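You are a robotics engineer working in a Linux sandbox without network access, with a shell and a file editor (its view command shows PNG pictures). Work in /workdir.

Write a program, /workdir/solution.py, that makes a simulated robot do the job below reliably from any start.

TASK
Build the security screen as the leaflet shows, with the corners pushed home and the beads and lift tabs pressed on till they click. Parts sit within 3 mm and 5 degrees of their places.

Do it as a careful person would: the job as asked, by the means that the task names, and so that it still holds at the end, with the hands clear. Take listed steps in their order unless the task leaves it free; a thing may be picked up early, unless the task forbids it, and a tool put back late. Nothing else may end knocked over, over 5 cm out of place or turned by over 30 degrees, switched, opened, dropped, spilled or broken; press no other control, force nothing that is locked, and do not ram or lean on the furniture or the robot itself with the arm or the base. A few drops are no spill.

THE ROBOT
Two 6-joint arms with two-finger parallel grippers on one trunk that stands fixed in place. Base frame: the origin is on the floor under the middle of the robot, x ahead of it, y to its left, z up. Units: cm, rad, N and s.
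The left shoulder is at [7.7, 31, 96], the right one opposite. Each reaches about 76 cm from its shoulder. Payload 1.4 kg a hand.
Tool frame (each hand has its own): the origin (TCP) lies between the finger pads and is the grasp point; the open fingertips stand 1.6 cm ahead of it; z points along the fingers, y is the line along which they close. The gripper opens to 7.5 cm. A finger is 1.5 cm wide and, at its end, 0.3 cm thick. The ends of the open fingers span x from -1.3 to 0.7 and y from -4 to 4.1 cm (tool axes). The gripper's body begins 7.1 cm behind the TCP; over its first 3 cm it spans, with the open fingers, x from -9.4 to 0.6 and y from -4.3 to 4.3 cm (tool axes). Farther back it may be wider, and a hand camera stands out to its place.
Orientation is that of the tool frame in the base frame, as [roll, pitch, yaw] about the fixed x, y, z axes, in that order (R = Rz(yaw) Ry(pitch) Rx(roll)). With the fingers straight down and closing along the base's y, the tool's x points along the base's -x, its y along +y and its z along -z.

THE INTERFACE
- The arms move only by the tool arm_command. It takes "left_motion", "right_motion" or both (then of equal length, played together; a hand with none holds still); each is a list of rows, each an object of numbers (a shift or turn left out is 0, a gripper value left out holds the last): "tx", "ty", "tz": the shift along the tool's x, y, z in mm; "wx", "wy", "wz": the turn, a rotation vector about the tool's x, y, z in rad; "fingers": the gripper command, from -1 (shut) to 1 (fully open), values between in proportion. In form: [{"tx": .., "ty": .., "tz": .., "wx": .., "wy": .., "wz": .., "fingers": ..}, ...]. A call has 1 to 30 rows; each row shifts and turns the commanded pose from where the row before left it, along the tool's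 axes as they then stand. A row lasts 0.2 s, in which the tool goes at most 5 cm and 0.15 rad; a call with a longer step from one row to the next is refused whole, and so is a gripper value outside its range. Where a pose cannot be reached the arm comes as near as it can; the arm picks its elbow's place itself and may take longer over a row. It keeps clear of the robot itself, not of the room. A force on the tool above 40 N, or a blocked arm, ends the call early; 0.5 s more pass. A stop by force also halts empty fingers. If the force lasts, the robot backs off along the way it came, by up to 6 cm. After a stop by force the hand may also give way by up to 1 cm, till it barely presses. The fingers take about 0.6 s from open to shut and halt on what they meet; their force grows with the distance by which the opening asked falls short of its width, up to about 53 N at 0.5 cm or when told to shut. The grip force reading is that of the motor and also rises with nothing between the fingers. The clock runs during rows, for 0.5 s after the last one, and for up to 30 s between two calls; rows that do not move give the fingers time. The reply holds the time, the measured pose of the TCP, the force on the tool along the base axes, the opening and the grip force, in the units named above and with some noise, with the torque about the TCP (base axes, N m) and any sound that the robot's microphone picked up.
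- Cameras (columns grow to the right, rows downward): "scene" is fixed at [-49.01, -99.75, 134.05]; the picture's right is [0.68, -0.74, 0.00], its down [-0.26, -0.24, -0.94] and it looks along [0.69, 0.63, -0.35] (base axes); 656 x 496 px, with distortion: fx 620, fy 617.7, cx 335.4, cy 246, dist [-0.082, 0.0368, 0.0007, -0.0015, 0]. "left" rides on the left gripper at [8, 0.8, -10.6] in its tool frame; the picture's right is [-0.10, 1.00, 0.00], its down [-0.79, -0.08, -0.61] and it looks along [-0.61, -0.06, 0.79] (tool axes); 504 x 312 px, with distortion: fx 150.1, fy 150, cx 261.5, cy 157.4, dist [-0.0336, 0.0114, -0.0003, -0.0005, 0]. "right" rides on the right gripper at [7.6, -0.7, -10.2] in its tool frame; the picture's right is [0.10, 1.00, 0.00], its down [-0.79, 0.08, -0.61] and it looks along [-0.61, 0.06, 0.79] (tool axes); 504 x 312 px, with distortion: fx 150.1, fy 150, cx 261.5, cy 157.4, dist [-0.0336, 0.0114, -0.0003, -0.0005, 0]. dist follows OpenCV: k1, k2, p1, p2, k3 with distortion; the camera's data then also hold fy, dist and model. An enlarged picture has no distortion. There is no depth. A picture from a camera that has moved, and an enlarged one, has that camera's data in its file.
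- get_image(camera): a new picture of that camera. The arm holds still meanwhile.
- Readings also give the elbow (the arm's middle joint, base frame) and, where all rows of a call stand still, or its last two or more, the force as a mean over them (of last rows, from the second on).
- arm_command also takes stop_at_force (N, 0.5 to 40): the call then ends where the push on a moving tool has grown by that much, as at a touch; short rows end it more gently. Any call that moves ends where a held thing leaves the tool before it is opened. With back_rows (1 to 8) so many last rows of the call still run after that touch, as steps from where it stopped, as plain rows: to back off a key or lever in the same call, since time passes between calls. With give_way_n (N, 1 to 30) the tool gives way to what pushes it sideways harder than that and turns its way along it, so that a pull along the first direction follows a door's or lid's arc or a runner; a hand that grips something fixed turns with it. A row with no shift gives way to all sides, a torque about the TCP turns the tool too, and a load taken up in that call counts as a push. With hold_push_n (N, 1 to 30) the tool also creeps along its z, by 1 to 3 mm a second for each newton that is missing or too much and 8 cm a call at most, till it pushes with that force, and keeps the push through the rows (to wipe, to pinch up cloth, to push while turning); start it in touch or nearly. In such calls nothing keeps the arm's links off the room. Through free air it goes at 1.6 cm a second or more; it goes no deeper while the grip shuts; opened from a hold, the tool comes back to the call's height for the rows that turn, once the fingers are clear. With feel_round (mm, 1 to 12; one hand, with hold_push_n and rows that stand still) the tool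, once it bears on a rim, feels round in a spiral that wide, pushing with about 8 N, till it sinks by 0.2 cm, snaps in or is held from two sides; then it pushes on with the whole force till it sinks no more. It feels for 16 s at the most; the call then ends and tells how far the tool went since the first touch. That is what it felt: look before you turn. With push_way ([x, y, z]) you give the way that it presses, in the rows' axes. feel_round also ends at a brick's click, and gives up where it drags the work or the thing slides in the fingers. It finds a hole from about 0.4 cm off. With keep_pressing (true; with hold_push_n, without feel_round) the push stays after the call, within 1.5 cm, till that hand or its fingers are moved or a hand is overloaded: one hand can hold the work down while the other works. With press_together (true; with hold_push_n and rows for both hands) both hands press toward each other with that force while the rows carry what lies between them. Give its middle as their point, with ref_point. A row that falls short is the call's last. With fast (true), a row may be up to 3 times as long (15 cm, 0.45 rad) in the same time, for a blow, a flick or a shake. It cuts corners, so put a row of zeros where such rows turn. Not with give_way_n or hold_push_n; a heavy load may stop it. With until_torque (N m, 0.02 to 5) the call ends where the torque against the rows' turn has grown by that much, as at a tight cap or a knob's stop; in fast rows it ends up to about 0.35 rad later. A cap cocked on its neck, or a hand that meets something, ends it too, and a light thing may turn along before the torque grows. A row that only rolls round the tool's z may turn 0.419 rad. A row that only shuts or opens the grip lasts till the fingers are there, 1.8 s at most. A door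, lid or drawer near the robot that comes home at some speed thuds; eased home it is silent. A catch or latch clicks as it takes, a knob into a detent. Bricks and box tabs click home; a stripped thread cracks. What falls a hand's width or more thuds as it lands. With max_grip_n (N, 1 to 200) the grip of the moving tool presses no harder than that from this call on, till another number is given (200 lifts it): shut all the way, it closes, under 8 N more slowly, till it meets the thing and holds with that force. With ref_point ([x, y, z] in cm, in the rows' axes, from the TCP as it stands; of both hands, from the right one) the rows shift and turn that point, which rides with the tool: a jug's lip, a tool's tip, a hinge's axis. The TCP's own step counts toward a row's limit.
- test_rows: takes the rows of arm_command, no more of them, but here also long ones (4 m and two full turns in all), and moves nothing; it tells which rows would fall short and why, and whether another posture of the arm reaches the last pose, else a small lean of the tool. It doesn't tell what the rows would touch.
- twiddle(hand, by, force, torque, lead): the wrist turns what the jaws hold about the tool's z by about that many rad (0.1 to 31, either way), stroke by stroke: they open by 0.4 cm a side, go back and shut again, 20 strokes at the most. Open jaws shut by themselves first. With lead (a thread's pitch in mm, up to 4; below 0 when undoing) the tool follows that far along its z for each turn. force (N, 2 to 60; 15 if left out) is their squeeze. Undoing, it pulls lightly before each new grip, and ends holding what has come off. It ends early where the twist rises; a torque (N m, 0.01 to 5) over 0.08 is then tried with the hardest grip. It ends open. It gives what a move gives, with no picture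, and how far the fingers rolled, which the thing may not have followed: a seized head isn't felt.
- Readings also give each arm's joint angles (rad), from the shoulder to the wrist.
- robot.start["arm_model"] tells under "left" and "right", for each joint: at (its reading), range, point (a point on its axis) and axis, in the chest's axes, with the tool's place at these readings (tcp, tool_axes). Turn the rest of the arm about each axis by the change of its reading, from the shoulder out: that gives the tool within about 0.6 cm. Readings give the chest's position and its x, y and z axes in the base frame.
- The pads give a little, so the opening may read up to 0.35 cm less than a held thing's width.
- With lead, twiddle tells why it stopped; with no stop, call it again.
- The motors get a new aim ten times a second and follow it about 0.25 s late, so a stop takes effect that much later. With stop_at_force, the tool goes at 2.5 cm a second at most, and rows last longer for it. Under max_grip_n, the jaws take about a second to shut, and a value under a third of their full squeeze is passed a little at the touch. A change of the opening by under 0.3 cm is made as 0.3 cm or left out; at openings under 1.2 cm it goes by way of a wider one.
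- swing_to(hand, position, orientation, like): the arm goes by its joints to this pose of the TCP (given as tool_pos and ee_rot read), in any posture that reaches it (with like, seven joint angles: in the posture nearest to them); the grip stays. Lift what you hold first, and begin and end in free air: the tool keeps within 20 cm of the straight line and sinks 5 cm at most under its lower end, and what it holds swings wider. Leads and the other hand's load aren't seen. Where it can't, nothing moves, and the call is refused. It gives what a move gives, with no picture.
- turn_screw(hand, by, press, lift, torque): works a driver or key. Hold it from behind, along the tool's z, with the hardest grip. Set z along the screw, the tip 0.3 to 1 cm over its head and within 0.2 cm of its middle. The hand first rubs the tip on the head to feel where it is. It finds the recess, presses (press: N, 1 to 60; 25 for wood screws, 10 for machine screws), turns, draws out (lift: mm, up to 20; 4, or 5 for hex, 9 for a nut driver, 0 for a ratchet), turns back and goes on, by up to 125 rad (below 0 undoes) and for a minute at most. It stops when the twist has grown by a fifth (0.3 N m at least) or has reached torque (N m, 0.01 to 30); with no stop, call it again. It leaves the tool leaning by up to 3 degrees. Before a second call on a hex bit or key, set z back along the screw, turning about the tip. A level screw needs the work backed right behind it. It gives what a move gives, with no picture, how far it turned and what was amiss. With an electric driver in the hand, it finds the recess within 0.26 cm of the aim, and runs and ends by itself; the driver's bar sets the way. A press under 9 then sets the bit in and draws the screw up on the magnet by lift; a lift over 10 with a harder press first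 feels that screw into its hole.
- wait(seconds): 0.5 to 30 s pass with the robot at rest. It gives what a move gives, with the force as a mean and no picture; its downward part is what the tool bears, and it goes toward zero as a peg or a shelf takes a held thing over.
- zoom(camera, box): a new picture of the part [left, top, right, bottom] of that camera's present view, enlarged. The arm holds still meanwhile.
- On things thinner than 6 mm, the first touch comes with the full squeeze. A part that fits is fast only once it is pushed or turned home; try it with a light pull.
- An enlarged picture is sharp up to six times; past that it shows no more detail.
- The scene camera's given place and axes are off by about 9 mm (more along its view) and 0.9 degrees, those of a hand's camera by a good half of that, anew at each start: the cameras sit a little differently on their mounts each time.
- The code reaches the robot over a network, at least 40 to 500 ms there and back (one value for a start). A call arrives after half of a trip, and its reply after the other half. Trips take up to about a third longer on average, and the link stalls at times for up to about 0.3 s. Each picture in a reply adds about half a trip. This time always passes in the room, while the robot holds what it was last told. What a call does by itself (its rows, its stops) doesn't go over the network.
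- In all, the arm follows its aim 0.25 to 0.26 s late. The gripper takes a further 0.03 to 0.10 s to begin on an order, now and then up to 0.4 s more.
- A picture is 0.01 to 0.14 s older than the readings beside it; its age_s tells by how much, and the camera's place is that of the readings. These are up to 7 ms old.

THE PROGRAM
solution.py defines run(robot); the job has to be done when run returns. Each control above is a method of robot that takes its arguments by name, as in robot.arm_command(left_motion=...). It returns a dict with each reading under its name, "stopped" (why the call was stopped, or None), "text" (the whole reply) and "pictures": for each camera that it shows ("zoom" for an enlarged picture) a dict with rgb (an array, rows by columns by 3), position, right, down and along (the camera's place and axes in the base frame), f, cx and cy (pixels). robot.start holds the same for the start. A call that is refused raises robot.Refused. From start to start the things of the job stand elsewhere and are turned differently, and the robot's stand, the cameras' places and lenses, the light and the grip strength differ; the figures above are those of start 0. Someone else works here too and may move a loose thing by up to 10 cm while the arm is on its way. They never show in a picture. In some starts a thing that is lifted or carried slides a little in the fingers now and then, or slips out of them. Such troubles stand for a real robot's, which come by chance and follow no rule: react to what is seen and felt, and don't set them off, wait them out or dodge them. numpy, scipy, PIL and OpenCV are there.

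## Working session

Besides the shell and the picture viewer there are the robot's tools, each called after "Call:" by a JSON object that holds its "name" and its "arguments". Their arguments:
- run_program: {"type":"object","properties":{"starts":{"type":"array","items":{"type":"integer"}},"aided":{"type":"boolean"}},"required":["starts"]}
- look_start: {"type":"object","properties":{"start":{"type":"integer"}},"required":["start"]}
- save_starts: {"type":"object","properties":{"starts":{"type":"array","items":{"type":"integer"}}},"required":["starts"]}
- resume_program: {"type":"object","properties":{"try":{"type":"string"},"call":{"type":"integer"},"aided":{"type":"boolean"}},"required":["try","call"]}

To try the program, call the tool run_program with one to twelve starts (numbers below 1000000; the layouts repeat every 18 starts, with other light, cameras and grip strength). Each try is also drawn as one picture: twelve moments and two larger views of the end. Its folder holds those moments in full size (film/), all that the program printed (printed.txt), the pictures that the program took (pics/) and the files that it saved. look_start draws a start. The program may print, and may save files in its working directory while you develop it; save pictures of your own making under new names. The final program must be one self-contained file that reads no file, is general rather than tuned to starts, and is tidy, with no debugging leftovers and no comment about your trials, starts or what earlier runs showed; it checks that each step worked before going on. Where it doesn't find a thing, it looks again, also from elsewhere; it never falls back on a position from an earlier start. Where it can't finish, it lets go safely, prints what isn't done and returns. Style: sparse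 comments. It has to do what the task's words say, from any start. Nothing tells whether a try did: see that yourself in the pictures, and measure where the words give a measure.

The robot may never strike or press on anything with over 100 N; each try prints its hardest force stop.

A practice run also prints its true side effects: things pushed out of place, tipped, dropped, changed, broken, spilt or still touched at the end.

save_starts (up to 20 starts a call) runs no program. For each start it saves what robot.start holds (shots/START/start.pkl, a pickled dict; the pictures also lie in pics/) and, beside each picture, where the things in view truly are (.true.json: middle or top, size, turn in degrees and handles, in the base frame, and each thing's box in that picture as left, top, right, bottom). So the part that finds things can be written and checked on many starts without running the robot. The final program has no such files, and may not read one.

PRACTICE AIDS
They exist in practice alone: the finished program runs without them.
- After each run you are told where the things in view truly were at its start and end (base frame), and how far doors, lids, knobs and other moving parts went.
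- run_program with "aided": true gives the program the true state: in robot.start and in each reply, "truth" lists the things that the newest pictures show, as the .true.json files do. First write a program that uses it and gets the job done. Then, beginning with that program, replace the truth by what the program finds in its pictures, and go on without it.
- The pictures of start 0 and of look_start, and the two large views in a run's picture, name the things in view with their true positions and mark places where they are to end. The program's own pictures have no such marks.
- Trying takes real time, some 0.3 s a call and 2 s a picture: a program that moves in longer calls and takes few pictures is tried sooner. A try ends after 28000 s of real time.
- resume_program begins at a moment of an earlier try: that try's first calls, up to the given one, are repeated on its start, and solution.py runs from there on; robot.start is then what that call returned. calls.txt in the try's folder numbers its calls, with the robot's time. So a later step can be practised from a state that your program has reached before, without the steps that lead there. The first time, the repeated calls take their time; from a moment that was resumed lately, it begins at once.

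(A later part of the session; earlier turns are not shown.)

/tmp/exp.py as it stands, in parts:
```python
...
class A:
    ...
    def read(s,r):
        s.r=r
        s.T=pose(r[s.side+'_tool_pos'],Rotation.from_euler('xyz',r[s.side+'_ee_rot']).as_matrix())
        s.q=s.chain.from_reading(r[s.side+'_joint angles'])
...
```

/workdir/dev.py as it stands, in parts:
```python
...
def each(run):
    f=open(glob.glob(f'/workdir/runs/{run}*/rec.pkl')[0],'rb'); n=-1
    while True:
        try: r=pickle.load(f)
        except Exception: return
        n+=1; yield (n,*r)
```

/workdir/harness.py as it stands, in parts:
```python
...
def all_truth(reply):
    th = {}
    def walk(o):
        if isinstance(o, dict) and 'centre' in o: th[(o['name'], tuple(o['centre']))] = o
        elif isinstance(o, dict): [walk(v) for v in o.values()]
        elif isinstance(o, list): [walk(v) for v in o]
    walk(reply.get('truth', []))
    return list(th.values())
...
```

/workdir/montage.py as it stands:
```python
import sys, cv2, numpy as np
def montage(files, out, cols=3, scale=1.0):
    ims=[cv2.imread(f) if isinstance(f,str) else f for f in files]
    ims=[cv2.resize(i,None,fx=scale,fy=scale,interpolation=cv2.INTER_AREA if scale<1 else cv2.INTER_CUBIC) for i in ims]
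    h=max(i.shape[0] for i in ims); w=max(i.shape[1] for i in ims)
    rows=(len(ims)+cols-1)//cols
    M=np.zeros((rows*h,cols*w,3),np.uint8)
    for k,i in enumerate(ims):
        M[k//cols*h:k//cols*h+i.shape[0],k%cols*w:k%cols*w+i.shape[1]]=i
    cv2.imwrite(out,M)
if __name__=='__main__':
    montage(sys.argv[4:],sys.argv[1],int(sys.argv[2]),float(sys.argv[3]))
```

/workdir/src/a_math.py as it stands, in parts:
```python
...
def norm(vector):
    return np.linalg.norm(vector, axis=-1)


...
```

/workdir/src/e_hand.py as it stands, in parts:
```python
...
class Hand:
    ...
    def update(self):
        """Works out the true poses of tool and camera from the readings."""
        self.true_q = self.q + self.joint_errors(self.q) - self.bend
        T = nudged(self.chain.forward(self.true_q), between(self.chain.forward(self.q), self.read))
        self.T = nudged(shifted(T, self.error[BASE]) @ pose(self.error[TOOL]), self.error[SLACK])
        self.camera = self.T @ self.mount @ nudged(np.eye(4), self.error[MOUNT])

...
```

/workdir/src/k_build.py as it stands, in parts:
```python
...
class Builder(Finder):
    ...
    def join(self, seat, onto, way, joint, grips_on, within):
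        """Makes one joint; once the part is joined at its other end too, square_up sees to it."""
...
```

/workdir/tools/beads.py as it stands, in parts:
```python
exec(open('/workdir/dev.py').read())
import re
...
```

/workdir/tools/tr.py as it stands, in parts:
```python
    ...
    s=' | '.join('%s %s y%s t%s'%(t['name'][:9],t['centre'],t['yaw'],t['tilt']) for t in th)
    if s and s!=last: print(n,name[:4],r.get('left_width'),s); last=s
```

Call:
{"name": "run_program", "arguments": {"starts": [67,68,69,70,71,72,73,74,78,80,83,84], "aided": true}}

```text
start 67: the program ran to its end; ended at 2893 s after 2570 calls; force stops 0; side effects: none; picture: runs/030_start67/film.png
truly, at the start (base frame, cm): studded bottom rail middle [39.1, -3.2, 74.9], turned -142.0 degrees; plain top rail middle [38.3, 32.7, 74.7], turned -86.0 degrees; security mesh panel middle [40.9, -34.9, 82.9], turned 10.0 degrees; short screen rail middle [57.2, 14.4, 74.7], turned -165.0 degrees; short screen rail middle [61.6, 30.8, 74.7], turned 91.0 degrees; screen corner stake middle [27.6, 21.3, 74.7], turned 112.0 degrees; screen corner stake middle [49.2, 29.4, 74.7], turned 67.0 degrees; screen corner stake middle [46.9, 51.9, 74.7], turned -153.0 degrees; screen corner stake middle [37.0, 58.2, 74.7], turned 111.0 degrees; short clamping bead middle [60.0, -1.1, 74.6], turned 97.0 degrees; short clamping bead middle [25.8, -6.8, 74.6], turned -94.0 degrees; long clamping bead middle [52.4, -19.7, 74.6], turned 16.0 degrees; long clamping bead middle [54.7, -27.5, 74.6], turned 8.0 degrees; lift tab middle [38.1, -15.5, 74.8], turned 130.0 degrees; lift tab middle [54.1, 0.3, 74.8], turned -162.0 degrees; slotted mesh stand middle [40.9, -35.1, 75.6], turned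 -80.0 degrees
truly, at the end (base frame, cm): studded bottom rail middle [30.7, 35.7, 74.9], turned -91.0 degrees; plain top rail middle [48.7, 35.5, 74.7], turned 90.0 degrees; security mesh panel middle [39.6, 35.4, 74.4], turned 89.0 degrees; short screen rail middle [39.7, 22.7, 74.7], turned -1.0 degrees; short screen rail middle [39.8, 48.0, 74.7], turned 180.0 degrees; screen corner stake middle [47.6, 23.7, 74.7], turned 89.0 degrees; screen corner stake middle [31.7, 23.8, 74.7], turned 0.0 degrees; screen corner stake middle [31.9, 47.0, 74.7], turned -91.0 degrees; screen corner stake middle [47.6, 46.8, 74.7], turned 179.0 degrees; short clamping bead middle [39.7, 47.0, 75.1], turned 179.0 degrees; short clamping bead middle [39.7, 23.7, 75.1], turned -1.0 degrees; long clamping bead middle [31.9, 35.3, 75.0], turned 89.0 degrees; long clamping bead middle [54.7, -27.5, 74.6], turned 8.0 degrees; lift tab middle [38.1, -15.5, 74.8], turned 130.0 degrees; lift tab middle [54.1, 0.3, 74.8], turned -162.0 degrees; slotted mesh stand middle [40.9, -35.0, 75.6], turned -81.0 degrees
Taking stock, since the short rail could not be gripped where it lay.
Taking stock, since the left arm was stopped.
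Taking stock, since the brown bead can't be found.
Taking stock, since the brown bead can't be found.
Taking stock, since the brown bead can't be found.
Taking stock, since the brown bead can't be found.
Taking stock, since the brown bead can't be found.
Taking stock, since the brown bead can't be found.
Taking stock, since the brown bead can't be found.
Taking stock, since the brown bead can't be found.
Not done: bottom bead, top bead, left tab, right tab

start 68: the program ran to its end; ended at 2472 s after 1813 calls; force stops 0; side effects: ss bottom on the floor; ss side0 on the floor; ss corner1 on the floor; ss corner2 on the floor; ss mesh on the floor; picture: runs/030_start68/film.png
truly, at the start (base frame, cm): studded bottom rail middle [44.4, 0.7, 74.9], turned -88.0 degrees; plain top rail middle [62.5, 22.0, 74.7], turned 0.0 degrees; security mesh panel middle [55.2, -37.9, 82.9], turned 8.0 degrees; short screen rail middle [48.0, 35.6, 74.7], turned 2.0 degrees; short screen rail middle [73.0, 36.3, 74.7], turned 42.0 degrees; screen corner stake middle [61.4, 7.4, 74.7], turned 138.0 degrees; screen corner stake middle [43.2, 20.0, 74.7], turned 135.0 degrees; screen corner stake middle [43.1, 42.2, 74.7], turned 93.0 degrees; screen corner stake middle [35.3, 33.1, 74.7], turned -25.0 degrees; short clamping bead middle [40.0, -17.3, 74.6], turned 162.0 degrees; short clamping bead middle [61.0, -15.8, 74.6], turned 19.0 degrees; long clamping bead middle [52.7, -31.3, 74.6], turned -4.0 degrees; long clamping bead middle [63.5, -6.9, 74.6], turned -179.0 degrees; lift tab middle [53.6, 7.3, 74.8], turned -82.0 degrees; lift tab middle [32.8, -32.1, 74.8], turned -131.0 degrees; slotted mesh stand middle [55.2, -38.1, 75.6], turned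 -82.0 degrees
truly, at the end (base frame, cm): studded bottom rail middle [11.3, 31.3, 0.8], turned -60.0 degrees; security mesh panel middle [-36.5, 30.3, 0.1], turned 126.0 degrees; short screen rail middle [20.1, 67.5, 0.7], turned -10.0 degrees; short screen rail middle [39.5, 57.5, 74.7], turned -9.0 degrees; screen corner stake middle [48.6, 57.3, 74.7], turned 84.0 degrees; screen corner stake middle [16.1, 20.7, 0.9], turned -150.0 degrees; screen corner stake middle [4.4, 41.0, 0.9], turned -60.0 degrees; screen corner stake middle [51.7, 85.0, 74.7], turned -169.0 degrees; short clamping bead middle [40.0, -17.3, 74.6], turned 162.0 degrees; short clamping bead middle [61.0, -15.8, 74.6], turned 19.0 degrees; long clamping bead middle [52.7, -31.3, 74.6], turned -4.0 degrees; long clamping bead middle [63.5, -6.9, 74.6], turned -179.0 degrees; lift tab middle [53.6, 7.3, 74.8], turned -82.0 degrees; lift tab middle [32.8, -32.1, 74.8], turned -131.0 degrees
Taking stock, since a joint has come open.
Taking stock, since the short rail slipped from the fingers.
Taking stock, since the left arm was stopped.
Taking stock, since the top rail can't be found.
Taking stock, since the top rail can't be found.
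Taking stock, since the top rail can't be found.
Taking stock, since the top rail can't be found.
Taking stock, since the top rail can't be found.
Taking stock, since the top rail can't be found.
Taking stock, since the top rail can't be found.
Not done: bottom right corner, right rail, top rail, top left corner, top right corner, left bead, right bead, bottom bead, top bead, left tab, right tab

start 69: the program ran to its end; ended at 2160 s after 2290 calls; force stops 0; side effects: none; picture: runs/030_start69/film.png
truly, at the start (base frame, cm): studded bottom rail middle [57.3, 15.5, 74.9], turned -168.0 degrees; plain top rail middle [60.5, -12.2, 74.7], turned 117.0 degrees; security mesh panel middle [56.1, -45.5, 82.9], turned 9.0 degrees; short screen rail middle [34.6, 16.9, 74.7], turned -12.0 degrees; short screen rail middle [66.3, 28.6, 74.7], turned -37.0 degrees; screen corner stake middle [41.4, 37.3, 74.7], turned -59.0 degrees; screen corner stake middle [29.4, 0.6, 74.7], turned 174.0 degrees; screen corner stake middle [29.6, 25.5, 74.7], turned -121.0 degrees; screen corner stake middle [55.4, 47.0, 74.7], turned -32.0 degrees; short clamping bead middle [44.9, -2.6, 74.6], turned -100.0 degrees; short clamping bead middle [48.5, -27.5, 74.6], turned -8.0 degrees; long clamping bead middle [50.3, -31.9, 74.6], turned 1.0 degrees; long clamping bead middle [48.6, -37.3, 74.6], turned -8.0 degrees; lift tab middle [31.9, -18.5, 74.8], turned -110.0 degrees; lift tab middle [36.6, -46.9, 74.8], turned -72.0 degrees
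truly, at the end (base frame, cm): studded bottom rail middle [29.9, 26.4, 74.9], turned -91.0 degrees; plain top rail middle [47.7, 26.2, 74.7], turned 89.0 degrees; security mesh panel middle [38.8, 26.3, 74.4], turned 90.0 degrees; short screen rail middle [39.0, 38.7, 74.7], turned 179.0 degrees; short screen rail middle [38.7, 13.9, 74.7], turned -1.0 degrees; screen corner stake middle [31.2, 37.6, 74.7], turned -91.0 degrees; screen corner stake middle [30.9, 15.1, 74.7], turned 0.0 degrees; screen corner stake middle [46.5, 14.9, 74.7], turned 89.0 degrees; screen corner stake middle [46.8, 37.5, 74.7], turned 179.0 degrees; short clamping bead middle [39.0, 37.7, 75.1], turned 0.0 degrees; short clamping bead middle [38.7, 14.9, 75.1], turned -1.0 degrees; long clamping bead middle [30.9, 26.4, 75.1], turned 89.0 degrees; long clamping bead middle [46.7, 26.2, 75.1], turned 89.0 degrees; lift tab middle [29.4, 32.4, 76.4], turned -91.0 degrees; lift tab middle [29.2, 20.4, 76.4], turned -90.0 degrees
Taking stock, since the right bead does not click.
The screen is built.

start 70: the program ran to its end; ended at 2082 s after 1739 calls; force stops 0; side effects: none; picture: runs/030_start70/film.png
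truly, at the start (base frame, cm): studded bottom rail middle [62.8, -4.2, 74.9], turned -82.0 degrees; plain top rail middle [50.9, 21.2, 74.7], turned -4.0 degrees; security mesh panel middle [54.0, -39.0, 82.9], turned -11.0 degrees; short screen rail middle [64.1, 31.1, 74.7], turned -2.0 degrees; short screen rail middle [70.1, 41.9, 74.7], turned -47.0 degrees; screen corner stake middle [50.7, 3.3, 74.7], turned 9.0 degrees; screen corner stake middle [33.3, 26.0, 74.7], turned -96.0 degrees; screen corner stake middle [54.5, 40.0, 74.7], turned -175.0 degrees; screen corner stake middle [45.5, 33.4, 74.7], turned 84.0 degrees; short clamping bead middle [40.5, -10.5, 74.6], turned -129.0 degrees; short clamping bead middle [59.9, -47.1, 74.6], turned 1.0 degrees; long clamping bead middle [54.5, -27.5, 74.6], turned -1.0 degrees; long clamping bead middle [52.8, -31.9, 74.6], turned -2.0 degrees; lift tab middle [47.9, -22.7, 74.8], turned 38.0 degrees; lift tab middle [32.9, -29.6, 74.8], turned 86.0 degrees; slotted mesh stand middle [54.0, -39.2, 75.6], turned -101.0 degrees
truly, at the end (base frame, cm): studded bottom rail middle [31.5, 31.2, 74.9], turned -90.0 degrees; plain top rail middle [49.2, 31.0, 74.7], turned 90.0 degrees; security mesh panel middle [40.4, 31.1, 74.4], turned 89.0 degrees; short screen rail middle [40.4, 43.5, 74.7], turned 179.0 degrees; short screen rail middle [40.3, 18.6, 74.7], turned -1.0 degrees; screen corner stake middle [48.1, 19.7, 74.7], turned 90.0 degrees; screen corner stake middle [48.2, 42.3, 74.7], turned 179.0 degrees; screen corner stake middle [32.5, 19.8, 74.7], turned -1.0 degrees; screen corner stake middle [32.6, 42.5, 74.7], turned -90.0 degrees; short clamping bead middle [40.4, 42.5, 75.1], turned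 179.0 degrees; short clamping bead middle [40.3, 19.6, 75.1], turned 180.0 degrees; long clamping bead middle [32.4, 31.2, 75.0], turned 90.0 degrees; long clamping bead middle [48.2, 31.0, 75.1], turned 90.0 degrees; lift tab middle [30.9, 37.2, 76.4], turned -91.0 degrees
Taking stock, since the studded rail could not be gripped where it lay.
Taking stock, since the short rail could not be gripped where it lay.
The screen is built.

start 71: the program ran to its end; ended at 1931 s after 1518 calls; force stops 0; side effects: none; picture: runs/030_start71/film.png
truly, at the start (base frame, cm): studded bottom rail middle [27.3, -7.1, 74.9], turned 92.0 degrees; plain top rail middle [35.2, 45.2, 74.7], turned 123.0 degrees; security mesh panel middle [44.1, -47.4, 82.9], turned -6.0 degrees; short screen rail middle [64.0, 35.9, 74.7], turned -10.0 degrees; short screen rail middle [50.4, 12.0, 74.7], turned 107.0 degrees; screen corner stake middle [23.0, 15.4, 74.7], turned 122.0 degrees; screen corner stake middle [29.3, 26.3, 74.7], turned 19.0 degrees; screen corner stake middle [41.3, 10.8, 74.7], turned 128.0 degrees; screen corner stake middle [50.5, 26.0, 74.7], turned -153.0 degrees; short clamping bead middle [48.6, -12.5, 74.6], turned -70.0 degrees; short clamping bead middle [37.3, -27.3, 74.6], turned -31.0 degrees; long clamping bead middle [42.9, -39.4, 74.6], turned 8.0 degrees; long clamping bead middle [24.4, -34.9, 74.6], turned 86.0 degrees; lift tab middle [35.5, -2.4, 74.8], turned 10.0 degrees; lift tab middle [35.0, -19.0, 74.8], turned 77.0 degrees; leaflet middle [68.2, -6.4, 87.3], turned -86.0 degrees
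truly, at the end (base frame, cm): studded bottom rail middle [31.5, 26.0, 74.9], turned -89.0 degrees; plain top rail middle [49.2, 26.3, 74.7], turned 91.0 degrees; security mesh panel middle [40.2, 26.1, 74.4], turned 91.0 degrees; short screen rail middle [40.5, 13.7, 74.7], turned 1.0 degrees; short screen rail middle [40.2, 38.5, 74.7], turned -179.0 degrees; screen corner stake middle [48.3, 14.9, 74.7], turned 91.0 degrees; screen corner stake middle [48.0, 37.5, 74.7], turned -179.0 degrees; screen corner stake middle [32.7, 14.7, 74.7], turned 1.0 degrees; screen corner stake middle [32.4, 37.3, 74.7], turned -89.0 degrees; short clamping bead middle [40.2, 37.5, 75.1], turned 1.0 degrees; short clamping bead middle [40.5, 14.7, 75.1], turned 1.0 degrees; long clamping bead middle [32.5, 26.0, 75.1], turned -89.0 degrees; long clamping bead middle [48.2, 26.3, 75.1], turned 91.0 degrees; lift tab middle [30.8, 32.0, 76.4], turned -89.0 degrees; lift tab middle [30.9, 20.0, 76.4], turned 91.0 degrees; slotted mesh stand middle [44.1, -47.4, 75.6], turned -97.0 degrees
The screen is built.

start 72: the program ran to its end; ended at 3973 s after 2577 calls; force stops 0; side effects: none; picture: runs/030_start72/film.png
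truly, at the start (base frame, cm): studded bottom rail middle [43.1, -3.0, 74.9], turned -90.0 degrees; plain top rail middle [53.7, 8.9, 74.7], turned 91.0 degrees; security mesh panel middle [59.6, -38.8, 82.9], turned -17.0 degrees; short screen rail middle [69.7, 14.1, 74.7], turned -81.0 degrees; short screen rail middle [55.4, 44.1, 74.7], turned -68.0 degrees; screen corner stake middle [44.3, 14.5, 74.7], turned 142.0 degrees; screen corner stake middle [31.9, 27.1, 74.7], turned 50.0 degrees; screen corner stake middle [43.5, 41.0, 74.7], turned 157.0 degrees; screen corner stake middle [42.1, 24.3, 74.7], turned -104.0 degrees; short clamping bead middle [62.4, -2.4, 74.6], turned 60.0 degrees; short clamping bead middle [46.5, -20.5, 74.6], turned -13.0 degrees; long clamping bead middle [38.7, -36.0, 74.6], turned -86.0 degrees; long clamping bead middle [56.6, -50.5, 74.6], turned 21.0 degrees; lift tab middle [50.0, -14.1, 74.8], turned 25.0 degrees; lift tab middle [56.1, -29.1, 74.8], turned 51.0 degrees
truly, at the end (base frame, cm): studded bottom rail middle [29.5, 25.8, 74.9], turned -90.0 degrees; plain top rail middle [49.9, 25.8, 74.7], turned 90.0 degrees; security mesh panel middle [41.1, 25.8, 74.4], turned 90.0 degrees; short screen rail middle [40.8, 13.3, 74.7], turned 0.0 degrees; short screen rail middle [40.8, 38.1, 74.7], turned -180.0 degrees; screen corner stake middle [30.6, 14.3, 74.7], turned 1.0 degrees; screen corner stake middle [48.7, 14.4, 74.7], turned 90.0 degrees; screen corner stake middle [30.6, 37.1, 74.7], turned -91.0 degrees; screen corner stake middle [48.8, 37.1, 74.7], turned 180.0 degrees; short clamping bead middle [40.8, 37.1, 75.1], turned 0.0 degrees; short clamping bead middle [40.8, 14.3, 75.1], turned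 0.0 degrees; long clamping bead middle [31.6, 25.8, 74.6], turned -90.0 degrees; long clamping bead middle [56.6, -50.5, 74.6], turned 21.0 degrees; lift tab middle [50.0, -14.1, 74.8], turned 25.0 degrees; lift tab middle [56.1, -29.1, 74.8], turned 51.0 degrees
Taking stock, since the short rail could not be gripped where it lay.
Taking stock, since the short rail could not be gripped where it lay.
Taking stock, since the top rail is not where it was.
Taking stock, since the bottom bead is not in the frame.
Taking stock, since the brown bead can't be found.
Taking stock, since the brown bead can't be found.
Taking stock, since the brown bead can't be found.
Taking stock, since the brown bead can't be found.
Taking stock, since the brown bead can't be found.
Taking stock, since the brown bead can't be found.
Taking stock, since the brown bead can't be found.
Taking stock, since the brown bead can't be found.
Not done: bottom bead, top bead, left tab, right tab

start 73: the program ran to its end; ended at 1498 s after 1526 calls; force stops 0; side effects: none; picture: runs/030_start73/film.png
truly, at the start (base frame, cm): studded bottom rail middle [46.0, 5.9, 74.9], turned -83.0 degrees; plain top rail middle [62.1, 21.9, 74.7], turned 55.0 degrees; security mesh panel middle [49.6, -32.4, 82.9], turned 2.0 degrees; short screen rail middle [61.1, 37.7, 74.7], turned 12.0 degrees; short screen rail middle [52.9, 49.5, 74.7], turned 33.0 degrees; screen corner stake middle [46.8, 28.0, 74.7], turned -35.0 degrees; screen corner stake middle [33.0, 23.2, 74.7], turned 20.0 degrees; screen corner stake middle [46.0, 37.5, 74.7], turned -87.0 degrees; screen corner stake middle [37.8, 40.1, 74.7], turned -89.0 degrees; short clamping bead middle [52.9, -9.7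, 74.6], turned 85.0 degrees; short clamping bead middle [66.5, -8.1, 74.6], turned 116.0 degrees; long clamping bead middle [63.9, -22.9, 74.6], turned -177.0 degrees; long clamping bead middle [44.7, -46.7, 74.6], turned 11.0 degrees; lift tab middle [33.7, 2.1, 74.8], turned -152.0 degrees; lift tab middle [43.2, -21.2, 74.8], turned -179.0 degrees; slotted mesh stand middle [49.6, -32.6, 75.6], turned -88.0 degrees
truly, at the end (base frame, cm): studded bottom rail middle [32.7, 36.8, 74.9], turned -89.0 degrees; plain top rail middle [50.6, 37.1, 74.7], turned 91.0 degrees; security mesh panel middle [41.6, 36.9, 74.4], turned 91.0 degrees; short screen rail middle [41.8, 24.5, 74.7], turned 1.0 degrees; short screen rail middle [41.5, 49.3, 74.7], turned -179.0 degrees; screen corner stake middle [33.9, 25.5, 74.7], turned 1.0 degrees; screen corner stake middle [49.6, 25.8, 74.7], turned 91.0 degrees; screen corner stake middle [33.7, 48.1, 74.7], turned -89.0 degrees; screen corner stake middle [49.3, 48.4, 74.7], turned -179.0 degrees; short clamping bead middle [41.5, 48.3, 75.1], turned 1.0 degrees; short clamping bead middle [41.8, 25.5, 75.1], turned -179.0 degrees; long clamping bead middle [33.7, 36.8, 75.1], turned -89.0 degrees; long clamping bead middle [49.6, 37.1, 75.1], turned -89.0 degrees; lift tab middle [32.1, 42.8, 76.4], turned -90.0 degrees; lift tab middle [32.2, 30.8, 76.4], turned -89.0 degrees
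Taking stock, since the corner is not where it was.
Taking stock, since the fingers met something at the mesh.
Taking stock, since the short bead could not be gripped where it lay.
The screen is built.

start 74: the program ran to its end; ended at 1802 s after 1811 calls; force stops 0; side effects: none; picture: runs/030_start74/film.png
truly, at the start (base frame, cm): studded bottom rail middle [40.6, 3.9, 74.9], turned -93.0 degrees; plain top rail middle [46.5, 14.6, 74.7], turned -86.0 degrees; security mesh panel middle [42.9, -38.7, 82.9], turned -1.0 degrees; short screen rail middle [63.3, 25.3, 74.7], turned 153.0 degrees; short screen rail middle [56.8, 8.2, 74.7], turned -75.0 degrees; screen corner stake middle [27.6, 2.0, 74.7], turned 25.0 degrees; screen corner stake middle [38.2, 28.9, 74.7], turned -174.0 degrees; screen corner stake middle [67.8, 35.7, 74.7], turned 166.0 degrees; screen corner stake middle [53.7, 44.3, 74.7], turned -127.0 degrees; short clamping bead middle [54.8, -2.6, 74.6], turned 176.0 degrees; short clamping bead middle [51.4, -21.0, 74.6], turned 9.0 degrees; long clamping bead middle [56.9, -32.4, 74.6], turned -2.0 degrees; long clamping bead middle [39.1, -12.2, 74.6], turned 170.0 degrees; lift tab middle [30.1, -18.6, 74.8], turned 44.0 degrees; lift tab middle [53.0, -13.5, 74.8], turned -47.0 degrees; slotted mesh stand middle [42.9, -39.0, 75.6], turned -91.0 degrees
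truly, at the end (base frame, cm): studded bottom rail middle [31.4, 29.9, 74.9], turned -90.0 degrees; plain top rail middle [49.3, 29.9, 74.7], turned 90.0 degrees; security mesh panel middle [40.4, 29.9, 74.4], turned 91.0 degrees; short screen rail middle [40.3, 42.4, 74.7], turned -180.0 degrees; short screen rail middle [40.4, 17.5, 74.7], turned 0.0 degrees; screen corner stake middle [32.6, 18.6, 74.7], turned 0.0 degrees; screen corner stake middle [48.1, 41.3, 74.7], turned -180.0 degrees; screen corner stake middle [48.2, 18.6, 74.7], turned 90.0 degrees; screen corner stake middle [32.5, 41.3, 74.7], turned -90.0 degrees; short clamping bead middle [40.3, 41.4, 75.1], turned -180.0 degrees; short clamping bead middle [40.4, 18.5, 75.1], turned -180.0 degrees; long clamping bead middle [32.4, 29.9, 75.1], turned 90.0 degrees; long clamping bead middle [48.3, 29.9, 75.1], turned -90.0 degrees; lift tab middle [30.9, 23.9, 76.4], turned 91.0 degrees; lift tab middle [30.8, 35.9, 76.4], turned -90.0 degrees; slotted mesh stand middle [42.9, -38.8, 75.6], turned -92.0 degrees
Taking stock, since the mesh does not drop into the frame.
Taking stock, since the short bead is not where it was.
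The screen is built.

start 78: the program ran to its end; ended at 2457 s after 1794 calls; force stops 1, the hardest at 40 N; side effects: none; picture: runs/030_start78/film.png
truly, at the start (base frame, cm): studded bottom rail middle [54.5, -22.0, 74.9], turned 178.0 degrees; plain top rail middle [62.2, -7.1, 74.7], turned -77.0 degrees; security mesh panel middle [56.6, -49.3, 82.9], turned 12.0 degrees; short screen rail middle [63.0, 33.1, 74.7], turned -17.0 degrees; short screen rail middle [59.1, 17.5, 74.7], turned -133.0 degrees; screen corner stake middle [48.0, -12.5, 74.7], turned -15.0 degrees; screen corner stake middle [28.3, 15.5, 74.7], turned 116.0 degrees; screen corner stake middle [43.0, -1.9, 74.7], turned -142.0 degrees; screen corner stake middle [40.6, 11.2, 74.7], turned 175.0 degrees; short clamping bead middle [48.1, -28.5, 74.6], turned 4.0 degrees; short clamping bead middle [30.8, -28.2, 74.6], turned -129.0 degrees; long clamping bead middle [53.3, -33.9, 74.6], turned -2.0 degrees; long clamping bead middle [57.4, -41.2, 74.6], turned -9.0 degrees; lift tab middle [34.8, 5.3, 74.8], turned -88.0 degrees; lift tab middle [37.5, -44.5, 74.8], turned 43.0 degrees; slotted mesh stand middle [56.7, -49.5, 75.6], turned -78.0 degrees
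truly, at the end (base frame, cm): studded bottom rail middle [31.1, 20.8, 74.9], turned -91.0 degrees; plain top rail middle [48.9, 20.5, 74.7], turned 89.0 degrees; security mesh panel middle [39.9, 20.8, 74.4], turned 89.0 degrees; short screen rail middle [39.7, 8.3, 74.7], turned -1.0 degrees; short screen rail middle [40.2, 33.0, 74.7], turned 179.0 degrees; screen corner stake middle [47.5, 9.2, 74.7], turned 89.0 degrees; screen corner stake middle [48.0, 31.8, 74.7], turned 179.0 degrees; screen corner stake middle [31.9, 9.5, 74.7], turned -1.0 degrees; screen corner stake middle [32.4, 32.1, 74.7], turned -91.0 degrees; short clamping bead middle [39.7, 9.3, 75.1], turned -1.0 degrees; short clamping bead middle [40.2, 32.0, 75.1], turned -1.0 degrees; long clamping bead middle [32.1, 20.8, 75.1], turned 89.0 degrees; long clamping bead middle [47.9, 20.5, 75.1], turned -91.0 degrees; lift tab middle [30.6, 26.9, 76.4], turned 89.0 degrees; lift tab middle [30.3, 14.9, 76.4], turned 89.0 degrees
Taking stock, since the left arm was stopped.
Taking stock, since the top rail could not be gripped where it lay.
The screen is built.

start 80: the program ran to its end; ended at 2403 s after 2025 calls; force stops 0; side effects: none; picture: runs/030_start80/film.png
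truly, at the start (base frame, cm): studded bottom rail middle [35.8, -1.2, 74.9], turned 93.0 degrees; plain top rail middle [63.0, -13.7, 74.7], turned -71.0 degrees; security mesh panel middle [50.3, -47.8, 82.9], turned -2.0 degrees; short screen rail middle [63.3, 16.2, 74.7], turned 107.0 degrees; short screen rail middle [42.6, 38.9, 74.7], turned 108.0 degrees; screen corner stake middle [45.3, 9.8, 74.7], turned 47.0 degrees; screen corner stake middle [52.4, -8.8, 74.7], turned 61.0 degrees; screen corner stake middle [53.6, 38.8, 74.7], turned -96.0 degrees; screen corner stake middle [37.8, 19.8, 74.7], turned 102.0 degrees; short clamping bead middle [38.6, -26.6, 74.6], turned -22.0 degrees; short clamping bead middle [56.7, -33.2, 74.6], turned 13.0 degrees; long clamping bead middle [45.4, -60.9, 74.6], turned -145.0 degrees; long clamping bead middle [58.5, -39.3, 74.6], turned -1.0 degrees; lift tab middle [33.0, -18.0, 74.8], turned 10.0 degrees; lift tab middle [44.3, -34.1, 74.8], turned -56.0 degrees; slotted mesh stand middle [50.2, -48.0, 75.6], turned -92.0 degrees
truly, at the end (base frame, cm): studded bottom rail middle [32.2, 20.1, 74.9], turned -90.0 degrees; plain top rail middle [50.0, 20.1, 74.7], turned 90.0 degrees; security mesh panel middle [41.0, 20.0, 74.4], turned 90.0 degrees; short screen rail middle [41.0, 7.7, 74.7], turned 0.0 degrees; short screen rail middle [41.1, 32.5, 74.7], turned -180.0 degrees; screen corner stake middle [33.3, 8.8, 74.7], turned 0.0 degrees; screen corner stake middle [48.9, 8.8, 74.7], turned 90.0 degrees; screen corner stake middle [33.3, 31.4, 74.7], turned -90.0 degrees; screen corner stake middle [48.9, 31.4, 74.7], turned 180.0 degrees; short clamping bead middle [41.1, 31.5, 75.1], turned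 0.0 degrees; short clamping bead middle [41.0, 8.7, 75.1], turned 180.0 degrees; long clamping bead middle [33.2, 20.1, 75.1], turned -90.0 degrees; long clamping bead middle [49.0, 20.1, 75.0], turned -90.0 degrees; lift tab middle [31.6, 26.1, 76.4], turned 90.0 degrees; lift tab middle [31.6, 14.1, 76.4], turned 90.0 degrees; slotted mesh stand middle [50.2, -47.8, 75.6], turned -93.0 degrees
Taking stock, since the fingers met something at the studded rail.
Taking stock, since the studded rail is not where it was.
Taking stock, since the top rail could not be gripped where it lay.
The screen is built.

start 83: the program ran to its end; ended at 2629 s after 1954 calls; force stops 0; side effects: none; picture: runs/030_start83/film.png
truly, at the start (base frame, cm): studded bottom rail middle [44.1, 14.7, 74.9], turned -89.0 degrees; plain top rail middle [57.5, -4.5, 74.7], turned 89.0 degrees; security mesh panel middle [45.3, -37.3, 82.9], turned 2.0 degrees; short screen rail middle [59.8, 33.9, 74.7], turned -14.0 degrees; short screen rail middle [64.2, 47.6, 74.7], turned -40.0 degrees; screen corner stake middle [36.1, 21.8, 74.7], turned 100.0 degrees; screen corner stake middle [33.9, 12.9, 74.7], turned -92.0 degrees; screen corner stake middle [41.8, 35.8, 74.7], turned 137.0 degrees; screen corner stake middle [51.5, 50.3, 74.7], turned 102.0 degrees; short clamping bead middle [44.6, -18.3, 74.6], turned 9.0 degrees; short clamping bead middle [48.9, -48.3, 74.6], turned -177.0 degrees; long clamping bead middle [51.7, -26.3, 74.6], turned 8.0 degrees; long clamping bead middle [47.2, -30.9, 74.6], turned 0.0 degrees; lift tab middle [52.1, 9.7, 74.8], turned 85.0 degrees; lift tab middle [37.5, -12.1, 74.8], turned -126.0 degrees; slotted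 mesh stand middle [45.3, -37.5, 75.6], turned -88.0 degrees
truly, at the end (base frame, cm): studded bottom rail middle [30.3, 30.2, 74.9], turned -89.0 degrees; plain top rail middle [48.0, 30.6, 74.7], turned 91.0 degrees; security mesh panel middle [39.2, 30.2, 74.4], turned 91.0 degrees; short screen rail middle [38.9, 42.8, 74.7], turned -179.0 degrees; short screen rail middle [39.4, 17.9, 74.7], turned 1.0 degrees; screen corner stake middle [47.2, 19.2, 74.7], turned 91.0 degrees; screen corner stake middle [31.6, 18.9, 74.7], turned 1.0 degrees; screen corner stake middle [31.1, 41.5, 74.7], turned -88.0 degrees; screen corner stake middle [46.7, 41.8, 74.7], turned -179.0 degrees; short clamping bead middle [38.9, 41.8, 75.1], turned 1.0 degrees; short clamping bead middle [39.4, 18.9, 75.1], turned -178.0 degrees; long clamping bead middle [31.3, 30.2, 75.1], turned 91.0 degrees; long clamping bead middle [47.0, 30.5, 75.1], turned -88.0 degrees; lift tab middle [29.5, 36.1, 76.4], turned -89.0 degrees; lift tab middle [29.8, 24.2, 76.4], turned 92.0 degrees; slotted mesh stand middle [45.2, -37.4, 75.6], turned -89.0 degrees
Taking stock, since drill.
Taking stock, since the top does not go on.
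The screen is built.

start 84: the program ran to its end; ended at 1714 s after 1547 calls; force stops 0; side effects: ss tab1 is still touched; picture: runs/030_start84/film.png
truly, at the start (base frame, cm): studded bottom rail middle [42.3, 3.9, 74.9], turned 90.0 degrees; plain top rail middle [54.6, 23.3, 74.7], turned 50.0 degrees; security mesh panel middle [40.6, -34.3, 82.9], turned 15.0 degrees; short screen rail middle [37.6, 24.2, 74.7], turned -104.0 degrees; short screen rail middle [61.8, 39.0, 74.7], turned -17.0 degrees; screen corner stake middle [28.6, 12.1, 74.7], turned 108.0 degrees; screen corner stake middle [28.6, 40.1, 74.7], turned 96.0 degrees; screen corner stake middle [34.4, 55.4, 74.7], turned -130.0 degrees; screen corner stake middle [44.1, 42.7, 74.7], turned 113.0 degrees; short clamping bead middle [43.7, -12.2, 74.6], turned -2.0 degrees; short clamping bead middle [59.8, 6.4, 74.6], turned -153.0 degrees; long clamping bead middle [53.7, -19.0, 74.6], turned -168.0 degrees; long clamping bead middle [47.9, -24.7, 74.6], turned 1.0 degrees; lift tab middle [32.1, -18.2, 74.8], turned 161.0 degrees; lift tab middle [32.9, -7.9, 74.8], turned -143.0 degrees; slotted mesh stand middle [40.7, -34.5, 75.6], turned -75.0 degrees
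truly, at the end (base frame, cm): studded bottom rail middle [29.4, 35.1, 74.9], turned -91.0 degrees; plain top rail middle [47.2, 35.0, 74.7], turned 89.0 degrees; security mesh panel middle [38.2, 35.1, 74.4], turned 89.0 degrees; short screen rail middle [38.1, 22.6, 74.7], turned 0.0 degrees; short screen rail middle [38.5, 47.4, 74.7], turned 180.0 degrees; screen corner stake middle [45.9, 23.7, 74.7], turned 89.0 degrees; screen corner stake middle [46.3, 46.3, 74.7], turned 179.0 degrees; screen corner stake middle [30.7, 46.4, 74.7], turned -90.0 degrees; screen corner stake middle [30.3, 23.8, 74.7], turned -1.0 degrees; short clamping bead middle [38.1, 23.6, 75.1], turned 0.0 degrees; short clamping bead middle [38.4, 46.4, 75.1], turned 179.0 degrees; long clamping bead middle [30.4, 35.1, 75.1], turned 89.0 degrees; long clamping bead middle [46.2, 35.0, 75.1], turned -91.0 degrees; lift tab middle [32.1, -18.2, 74.8], turned 161.0 degrees; lift tab middle [26.8, -4.2, 78.9], turned -134.0 degrees; slotted mesh stand middle [40.6, -34.3, 75.6], turned -76.0 degrees
Taking stock, since the left arm was stopped.
Taking stock, since the brown bead is not where it was.
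Taking stock, since the tab is not where it was.
Taking stock, since there is no place for the tab.
Taking stock, since there is no place for the tab.
Taking stock, since there is no place for the tab.
Taking stock, since there is no place for the tab.
Taking stock, since there is no place for the tab.
Taking stock, since there is no place for the tab.
Taking stock, since there is no place for the tab.
Taking stock, since there is no place for the tab.
Not done: left tab, right tab
```

```bash
cd /workdir; cp -r src old/src_030; for s in 67 68 69 70 71 72 73 74 78 80 83 84; do echo -n "$s $(grep -o 'DRILL .' runs/030_start$s/log.txt): "; tools/steps 030_start$s | sed 's/could not be gripped where it lay/RAKE/g; s/ the / /g' | cut -c1-420; done; grep -h "reply:" runs/030_*/log.txt | grep -vE "reply: None" | cut -c1-130
```

```text
67 DRILL 2: 0@94 1@141 2@229 3@326 <F@334 3 short rail RAKE> 3@344 4@422 5@510 7@536 9@594 10@664 11@751 12@821 13@916 11@987 15@1135 16@1216 17@1495 <F@1731 17 left arm was stopped> [2570 2893] END cpu 207 
68 DRILL 1: 0@91 1@135 2@194 3@260 4@344 5@465 7@491 9@554 10@626 11@709 12@768 13@851 11@888 <F@1009 11 a joint has come open> 2@1013 <F@1027 2 short rail slipped from fingers> [1813 2472] END cpu 170 
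69 DRILL 3: 0@94 1@166 2@233 3@292 4@380 5@446 7@472 9@536 10@603 11@702 12@709 13@780 11@825 15@1000 16@1058 <F@1562 16 right bead does not click> 11@1569 11@1693 16@1700 17@1749 18@1829 19@2017 20@2085 11@2149 [2290 2160] END cpu 124 
70 DRILL 2: 0@95 <F@128 0 studded rail RAKE> 0@149 1@174 2@236 3@306 4@438 <F@477 4 short rail RAKE> 4@487 5@562 7@590 9@678 10@748 11@866 12@926 13@1000 11@1036 15@1169 16@1225 17@1298 18@1375 19@1453 20@1527 11@1603 [1739 2082] END cpu 101 
71 DRILL 3: 0@97 1@150 2@239 3@297 4@361 5@427 7@456 9@522 10@610 11@701 12@708 13@800 11@846 15@922 16@973 17@1025 18@1108 19@1157 20@1285 11@1356 [1518 1931] END cpu 85 
72 DRILL 1: 0@92 1@144 2@207 3@282 4@355 <F@392 4 short rail RAKE> 4@402 <F@410 4 short rail RAKE> 4@424 5@500 <F@532 5 top rail is not where it was> 5@548 7@574 9@644 10@720 11@801 12@808 13@901 11@1027 15@1193 16@1277 17@1334 <F@1739 17 bottom bead is not in frame> [2577 3973] END cpu 207 
73 DRILL 3: 0@92 <F@120 0 corner is not where it was> 0@125 1@173 2@235 3@294 4@388 5@450 7@478 9@540 10@607 11@686 12@693 <F@704 12 fingers met something at mesh> 11@710 12@716 13@794 11@829 15@902 16@980 <F@988 16 short bead RAKE> 11@999 11@1007 16@1013 17@1090 18@1167 19@1244 20@1342 11@1412 [1526 1498] END cpu 88 
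74 DRILL 2: 0@93 1@146 2@214 3@274 4@338 5@429 7@458 9@520 10@585 11@698 12@708 13@807 <F@1115 13 mesh does not drop into frame> 11@1122 11@1268 15@1275 <F@1279 15 short bead is not where it was> 11@1296 11@1303 15@1310 16@1359 17@1436 18@1510 19@1569 20@1640 11@1715 [1811 1802] END cpu 105 
78 DRILL 2: 0@107 1@185 2@253 3@358 4@422 5@487 <F@495 5 left arm was stopped> 5@503 <F@511 5 top rail RAKE> 5@521 7@575 9@636 10@741 11@856 12@867 13@950 11@992 15@1120 16@1197 17@1270 18@1346 19@1428 20@1517 11@1605 [1794 2457] END cpu 108 
80 DRILL 3: 0@101 <F@135 0 fingers met something at studded rail> 0@136 <F@140 0 studded rail is not where it was> 0@157 1@184 2@245 3@305 4@370 5@467 <F@475 5 top rail RAKE> 5@485 7@567 9@626 10@691 11@787 12@797 13@878 11@1159 15@1327 16@1401 17@1478 18@1556 19@1630 20@1736 11@1806 [2025 2403] END cpu 114 
83 DRILL 0: 0@97 1@148 2@215 3@272 4@476 5@549 7@607 9@668 10@730 <F@750 10 drill> 6@758 7@790 10@821 <F@921 10 top does not go on> 6@929 9@959 10@987 11@1088 12@1157 13@1256 11@1335 15@1412 16@1484 17@1558 18@1633 19@1714 20@1812 11@1877 [1954 2629] END cpu 122 
84 DRILL 1: 0@93 1@143 2@205 3@297 4@403 5@490 <F@505 5 left arm was stopped> 5@517 7@549 9@615 10@684 11@800 12@877 13@981 11@1017 15@1160 16@1209 17@1266 <F@1271 17 brown bead is not where it was> 11@1295 11@1363 17@1370 18@1446 19@1526 <F@1545 19 tab is not where it was> [1547 1714] END cpu 87 
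[1731 1548]   reply: stopped in row 5 (left hand): the held thing left the tool; the commanded pose is now the measured one ['stop
[1035 1083]   reply: stopped in row 7 (left hand): the held thing left the tool; the commanded pose is now the measured one ['stop
[495 684]   reply: stopped in row 1 (left hand): the force on the tool passed its limit at 40 N (the readings are from after the s
[505 578]   reply: stopped in row 5 (left hand): the held thing left the tool; the commanded pose is now the measured one ['stoppe
```

```bash
cd /workdir && tools/lg 030_start68 851 1040 "view gaps|slide plays|push_in|pick|FAILED|overhang|reply|forget" 185 | sed -E 's/np.float64//g; s/ err \[[^]]*\]//' | head -60
```

```text
[858 898] view gaps [0.02 0.01 0.03 0.01 0.19 0.28 -0.02 0.03] skew -0.30 [(0.01), (0.01)]
[866 898] overhang [0. 0. 0.] [0. 0. 0. 0. 0. 0. 0. 0.]
[895 929] view gaps [0.02 0.01 0.03 0.03 0.2 0.29 -0.03 0.03] skew -0.31 [(0.02), (0.01)]
[895 929] push_in left rail
[895 929] pick left <short rail [41.7 43.2]> grip(w2.0 c0.0 at [0.1 -0. 2.3] tilt 7) 0
[917 956] slide plays [0.16 -0.01 -0.49 0.33 0.01 -1.39] moved 0.00 wig 0 stride 0.55 push [0.42 -0.25 0.33]
[921 959] slide plays [0.14 -0. -0.02 0.1 0.01 -0.91] moved 0.22 wig 0 stride 0.42 push [0.33 -0.39 0.62]
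[925 961] slide plays [0.01 -0. 0.19 0.04 0.01 -0.68] moved 0.17 wig 0 stride 0.24 push [0.22 -0.56 0.96]
[929 963] slide plays [-0. -0.01 0.51 -0.06 0. -0.39] moved 0.11 wig 0 stride 0.15 push [0.12 -0.71 1. ]
[933 965] slide plays [-0.01 0. 0.4 -0.03 0.02 -0.36] moved 0.08 wig 0 stride 0.15 push [0.07 -0.89 1.53]
[953 986] view gaps [0.03 -0.02 -0.01 0.05 0.26 0.04 -0.03 -0.02] skew 0.01 [(0.01), (-0.01)]
[953 986] push_in top rail
[953 986] pick left <top rail [50.5 30.3]> grip(w2.0 c0.0 at [-0.1 -0. 2.3] tilt -7) 0
[963 1001] reply: None ['heard: thud, thud']
[973 1014] slide plays [0.66 0.02 -0.61 0.49 0.04 -0.13] moved 0.00 wig 0 stride 0.60 push [-0.2 0.06 -0.43]
[977 1016] slide plays [0.55 0.01 -0.3 0.25 0.04 0.15] moved 0.26 wig 0 stride 0.60 push [-0.86 -0.09 -0.25]
[981 1018] slide plays [0.25 0.03 -0.46 -0.05 0.06 -0.06] moved 0.33 wig 0 stride 0.30 push [-0.48 -0.03 -0.32]
[985 1020] slide plays [0.01 0. -0.63 -0.05 0.03 0.21] moved 0.32 wig 0 stride 0.18 push [-0.56 0.18 -0.71]
[989 1022] slide plays [0.03 0.03 -0.6 -0.05 0.05 0.21] moved 0.03 wig 0 stride 0.18 push [-0.81 0.02 -0.31]
[993 1024] slide plays [-0.02 0.02 -0.57 -0.04 0.04 0.2 ] moved 0.08 wig 0 stride 0.15 push [-0.98 -0.09 0.01]
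[1009 1037] view gaps [0.74 0. -2.68 0.83 0. 0.03 -0.02 0.12] skew 1.00 [(0.01), (0.04)]
[1009 1037] FAILED 11 a joint has come open
[1013 1046] view gaps [1.24 0.01] []
[1013 1046] pick left <short rail [40.8 18. ]> grip(w2.0 c1.5 at [-0.1 -0. 2.3] tilt 7)
[1025 1067] reply: None ['heard: thud, thud']
[1027 1072] FAILED 2 the short rail slipped from the fingers
[1035 1083] reply: stopped in row 7 (left hand): the held thing left the tool; the commanded pose is now the measured one ['stopped in row 7 (left hand): the held thing left the tool; t
[1035 1083] forget <short rail [40.8 66.5]>
[1036 1087] reply: None ['heard: thud']
```

```bash
cd /workdir && cat > tools/mv.py <<'E'
"mv.py RUN FROM TO [min] : what truly moved at each call"
exec(open('/workdir/dev.py').read())
run,a,b=sys.argv[1],int(sys.argv[2]),int(sys.argv[3]); mn=float(sys.argv[4]) if len(sys.argv)>4 else 0.25
known=[]
for n,name,k,r in each(run):
    if n>b: break
    if n<a-30: continue
    out=[]; used=[]
    for t in all_truth(r):
        c=[q for q in known if q['name']==t['name'] and not any(q is u for u in used)]
        q=min(c,key=lambda q:norm(np.subtract(q['centre'],t['centre']))) if c else None
        if q is None or norm(np.subtract(q['centre'],t['centre']))>9: known.append(dict(t)); used.append(known[-1]); continue
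        used.append(q)
        if norm(np.subtract(q['centre'],t['centre']))>mn or abs((q['yaw']-t['yaw']+180)%360-180)>2 or abs(q['tilt']-t['tilt'])>2:
            w=t['name'].split(); out.append('%s%s %s y%d%s'%(w[0][:3],w[1][:2],str(t['centre']).replace(',','')[1:-1],t['yaw'],' t%d'%t['tilt'] if t['tilt'] else '')); q.update(t)
    if out and n>=a: print(n,r.get('left_width',''),' | '.join(out))
E
python3 tools/mv.py 030_start68 950 1012 | cut -c1-330; tools/lg 030_start68 953 973 "settle|agree|vantage" 120;  tools/lg 030_start68 994 1013 "agree|vantage" 80 | tr '\n' ' '; ls runs/030_start68/ov | awk -F_ '$1>=953 && $1<=1013' | tr '\n' ' '
```

```text
963 1.94 plato 51.1 30.4 74.7 y89 t1 | scrco 49.8 19.1 74.7 y90 | scrco 50.2 41.7 74.7 y179
964 1.94 stubo 9.9 32.2 2.8 y-73 t170 | scrco 12.2 21.0 5.1 y-164 t169 | scrco 5.5 42.9 1.1 y-73 t172
977 1.94 plato 50.5 30.6 74.7 y89 t1 | scrco 49.2 19.1 74.7 y90 t1 | scrco 49.6 41.9 74.7 y179 t1
981 1.94 plato 50.2 30.5 74.7 y89 t1 | shosc 41.1 18.0 74.7 y-1 | scrco 48.9 19.1 74.7 y90 t1 | scrco 49.3 41.9 74.7 y179
997 1.94 shosc 41.3 43.1 74.7 y179
[953 986] agree studded rail 0.76 33
[953 986] agree short rail 0.84 19
[953 986] agree short rail 0.78 19
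[953 986] agree top rail 0.74 26
[953 986] agree corner 0.76 18
[953 986] agree corner 0.76 17
[953 986] agree corner 0.74 10
[953 986] agree corner 0.80 5
[958 995] agree top rail 0.83 13
[960 998] settle [0.18 0.05 0.16 -0.11 0.05 -0.15] push [0.38 0.53 -0.69]
[962 1000] settle [-0.04 0.07 -0.05 0.18 0.11 0.08] push [0.54 0.42 -0.8 ]
[965 1002] vantage right ..
[972 1010] agree top rail 0.73 15
[996 1024] agree top rail 0.86 8 [1002 1030] agree top rail 0.84 13 [1002 1030] vantage left .. [1009 1037] agree studded rail 0.44 35 [1009 1037] agree studded rail 0.48 35 [1009 1037] agree studded rail 0.48 35 [1009 1037] agree studded rail 0.48 35 [1009 1037] agree short rail 0.75 25 [1009 1037] agree short rail 0.76 20 [1009 1037] agree top rail 0.82 21 [1009 1037] agree corner 0.24 17 [1009 1037] agree corner 0.33 23 [1009 1037] agree corner 0.33 23 [1009 1037] agree corner 0.33 23 [1009 1037] agree corner 0.26 14 [1009 1037] agree corner 0.19 16 [1009 1037] agree corner 0.49 30 [1009 1037] agree corner 0.49 30 [1009 1037] agree corner 0.82 12 [1009 1037] agree corner 0.79 13 [1009 1037] vantage left .. [1013 1046] agree studded rail 0.30 24 [1013 1046] agree studded rail 0.30 24 [1013 1046] agree studded rail 0.24 24 [1013 1046] agree studded rail 0.24 24 [1013 1046] agree short rail 0.78 19 [1013 1046] agree corner 0.35 30 [1013 1046] agree corner 0.35 32 [1013 1046] agree corner 0.35 32 [1013 1046] agree corner 0.37 31 0953_l_0.jpg 0953_l_1.jpg 0953_l_2.jpg 0953_l_3.jpg 0953_l_4.jpg 0958_l_0.jpg 0958_l_1.jpg 0965_l_0.jpg 0970_r_0.jpg 0970_r_1.jpg 0970_r_2.jpg 0972_l_0.jpg 0972_l_1.jpg 0975_r_0.jpg 0975_r_1.jpg 0976_l_0.jpg 0979_r_0.jpg 0979_r_1.jpg 0980_l_0.jpg 0983_r_0.jpg 0983_r_1.jpg 0984_l_0.jpg 0987_r_0.jpg 0987_r_1.jpg 0988_l_0.jpg 0991_r_0.jpg 0991_r_1.jpg 0992_l_0.jpg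 0995_r_0.jpg 0995_r_1.jpg 0996_l_0.jpg 1002_l_0.jpg 1002_l_1.jpg 1009_l_0.jpg 1009_l_1.jpg 1009_l_2.jpg 1009_l_3.jpg 1009_l_4.jpg 1013_l_0.jpg 1013_l_1.jpg 
```

```bash
cd /workdir && cat > /tmp/t.py <<'E'
exec(open('/workdir/dev.py').read())
run,a,b=sys.argv[1],int(sys.argv[2]),int(sys.argv[3])
for n,name,k,r in each(run):
    if n>b: break
    if n<a or name!='arm_command': continue
    print(n,r['time_s'],{x:(len(v) if 'motion' in x else v) for x,v in k.items()},r['left_tool_pos'],r['left_ee_rot'],r['left_width'],r['left_grasp_force'],r['left_ft_force'])
    if len(sys.argv)>4: print('    ',[(t['name'][:5],t['centre'],t['tilt']) for t in all_truth(r) if any(x in t['name'] for x in sys.argv[4].split(','))])
E
python3 /tmp/t.py 030_start68 961 964 mesh,studded,plain; d=runs/030_start68/ov; python3 montage.py v/a.jpg 2 0.75 $d/0958_l_1.jpg $d/0965_l_0.jpg $d/0953_l_0.jpg $d/0972_l_1.jpg
```

```text
961 999.0 {'left_motion': 4} [50.94, 30.11, 76.23] [3.126, -0.131, 1.578] 3.46 0.1 [0.0, 0.2, 0.5]
     [('studd', [32.6, 30.7, 74.9], 0), ('plain', [50.7, 30.4, 74.7], 0), ('secur', [41.3, 30.6, 74.4], 0)]
962 999.9 {'left_motion': 1} [51.07, 30.26, 76.24] [3.123, -0.136, 1.583] 3.46 0.1 [-4.0, 0.7, 1.1]
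     [('studd', [32.6, 30.7, 74.9], 0), ('plain', [50.7, 30.4, 74.7], 0), ('secur', [41.3, 30.6, 74.4], 0)]
963 1001.0 {'left_motion': 1, 'max_grip_n': 200} [51.5, 30.24, 76.23] [3.107, -0.138, 1.587] 1.94 56.8 [1.0, -0.4, 0.6]
     [('studd', [8.2, 31.6, 4.2], 164), ('plain', [51.1, 30.4, 74.7], 1), ('secur', [30.5, 30.8, 74.2], 3)]
964 1001.9 {'left_motion': 1} [51.49, 30.24, 76.23] [3.109, -0.138, 1.586] 1.94 57.5 [1.3, -0.3, 0.2]
     [('studd', [9.9, 32.2, 2.8], 170), ('plain', [51.1, 30.4, 74.7], 1), ('secur', [30.5, 30.8, 74.2], 3)]
```

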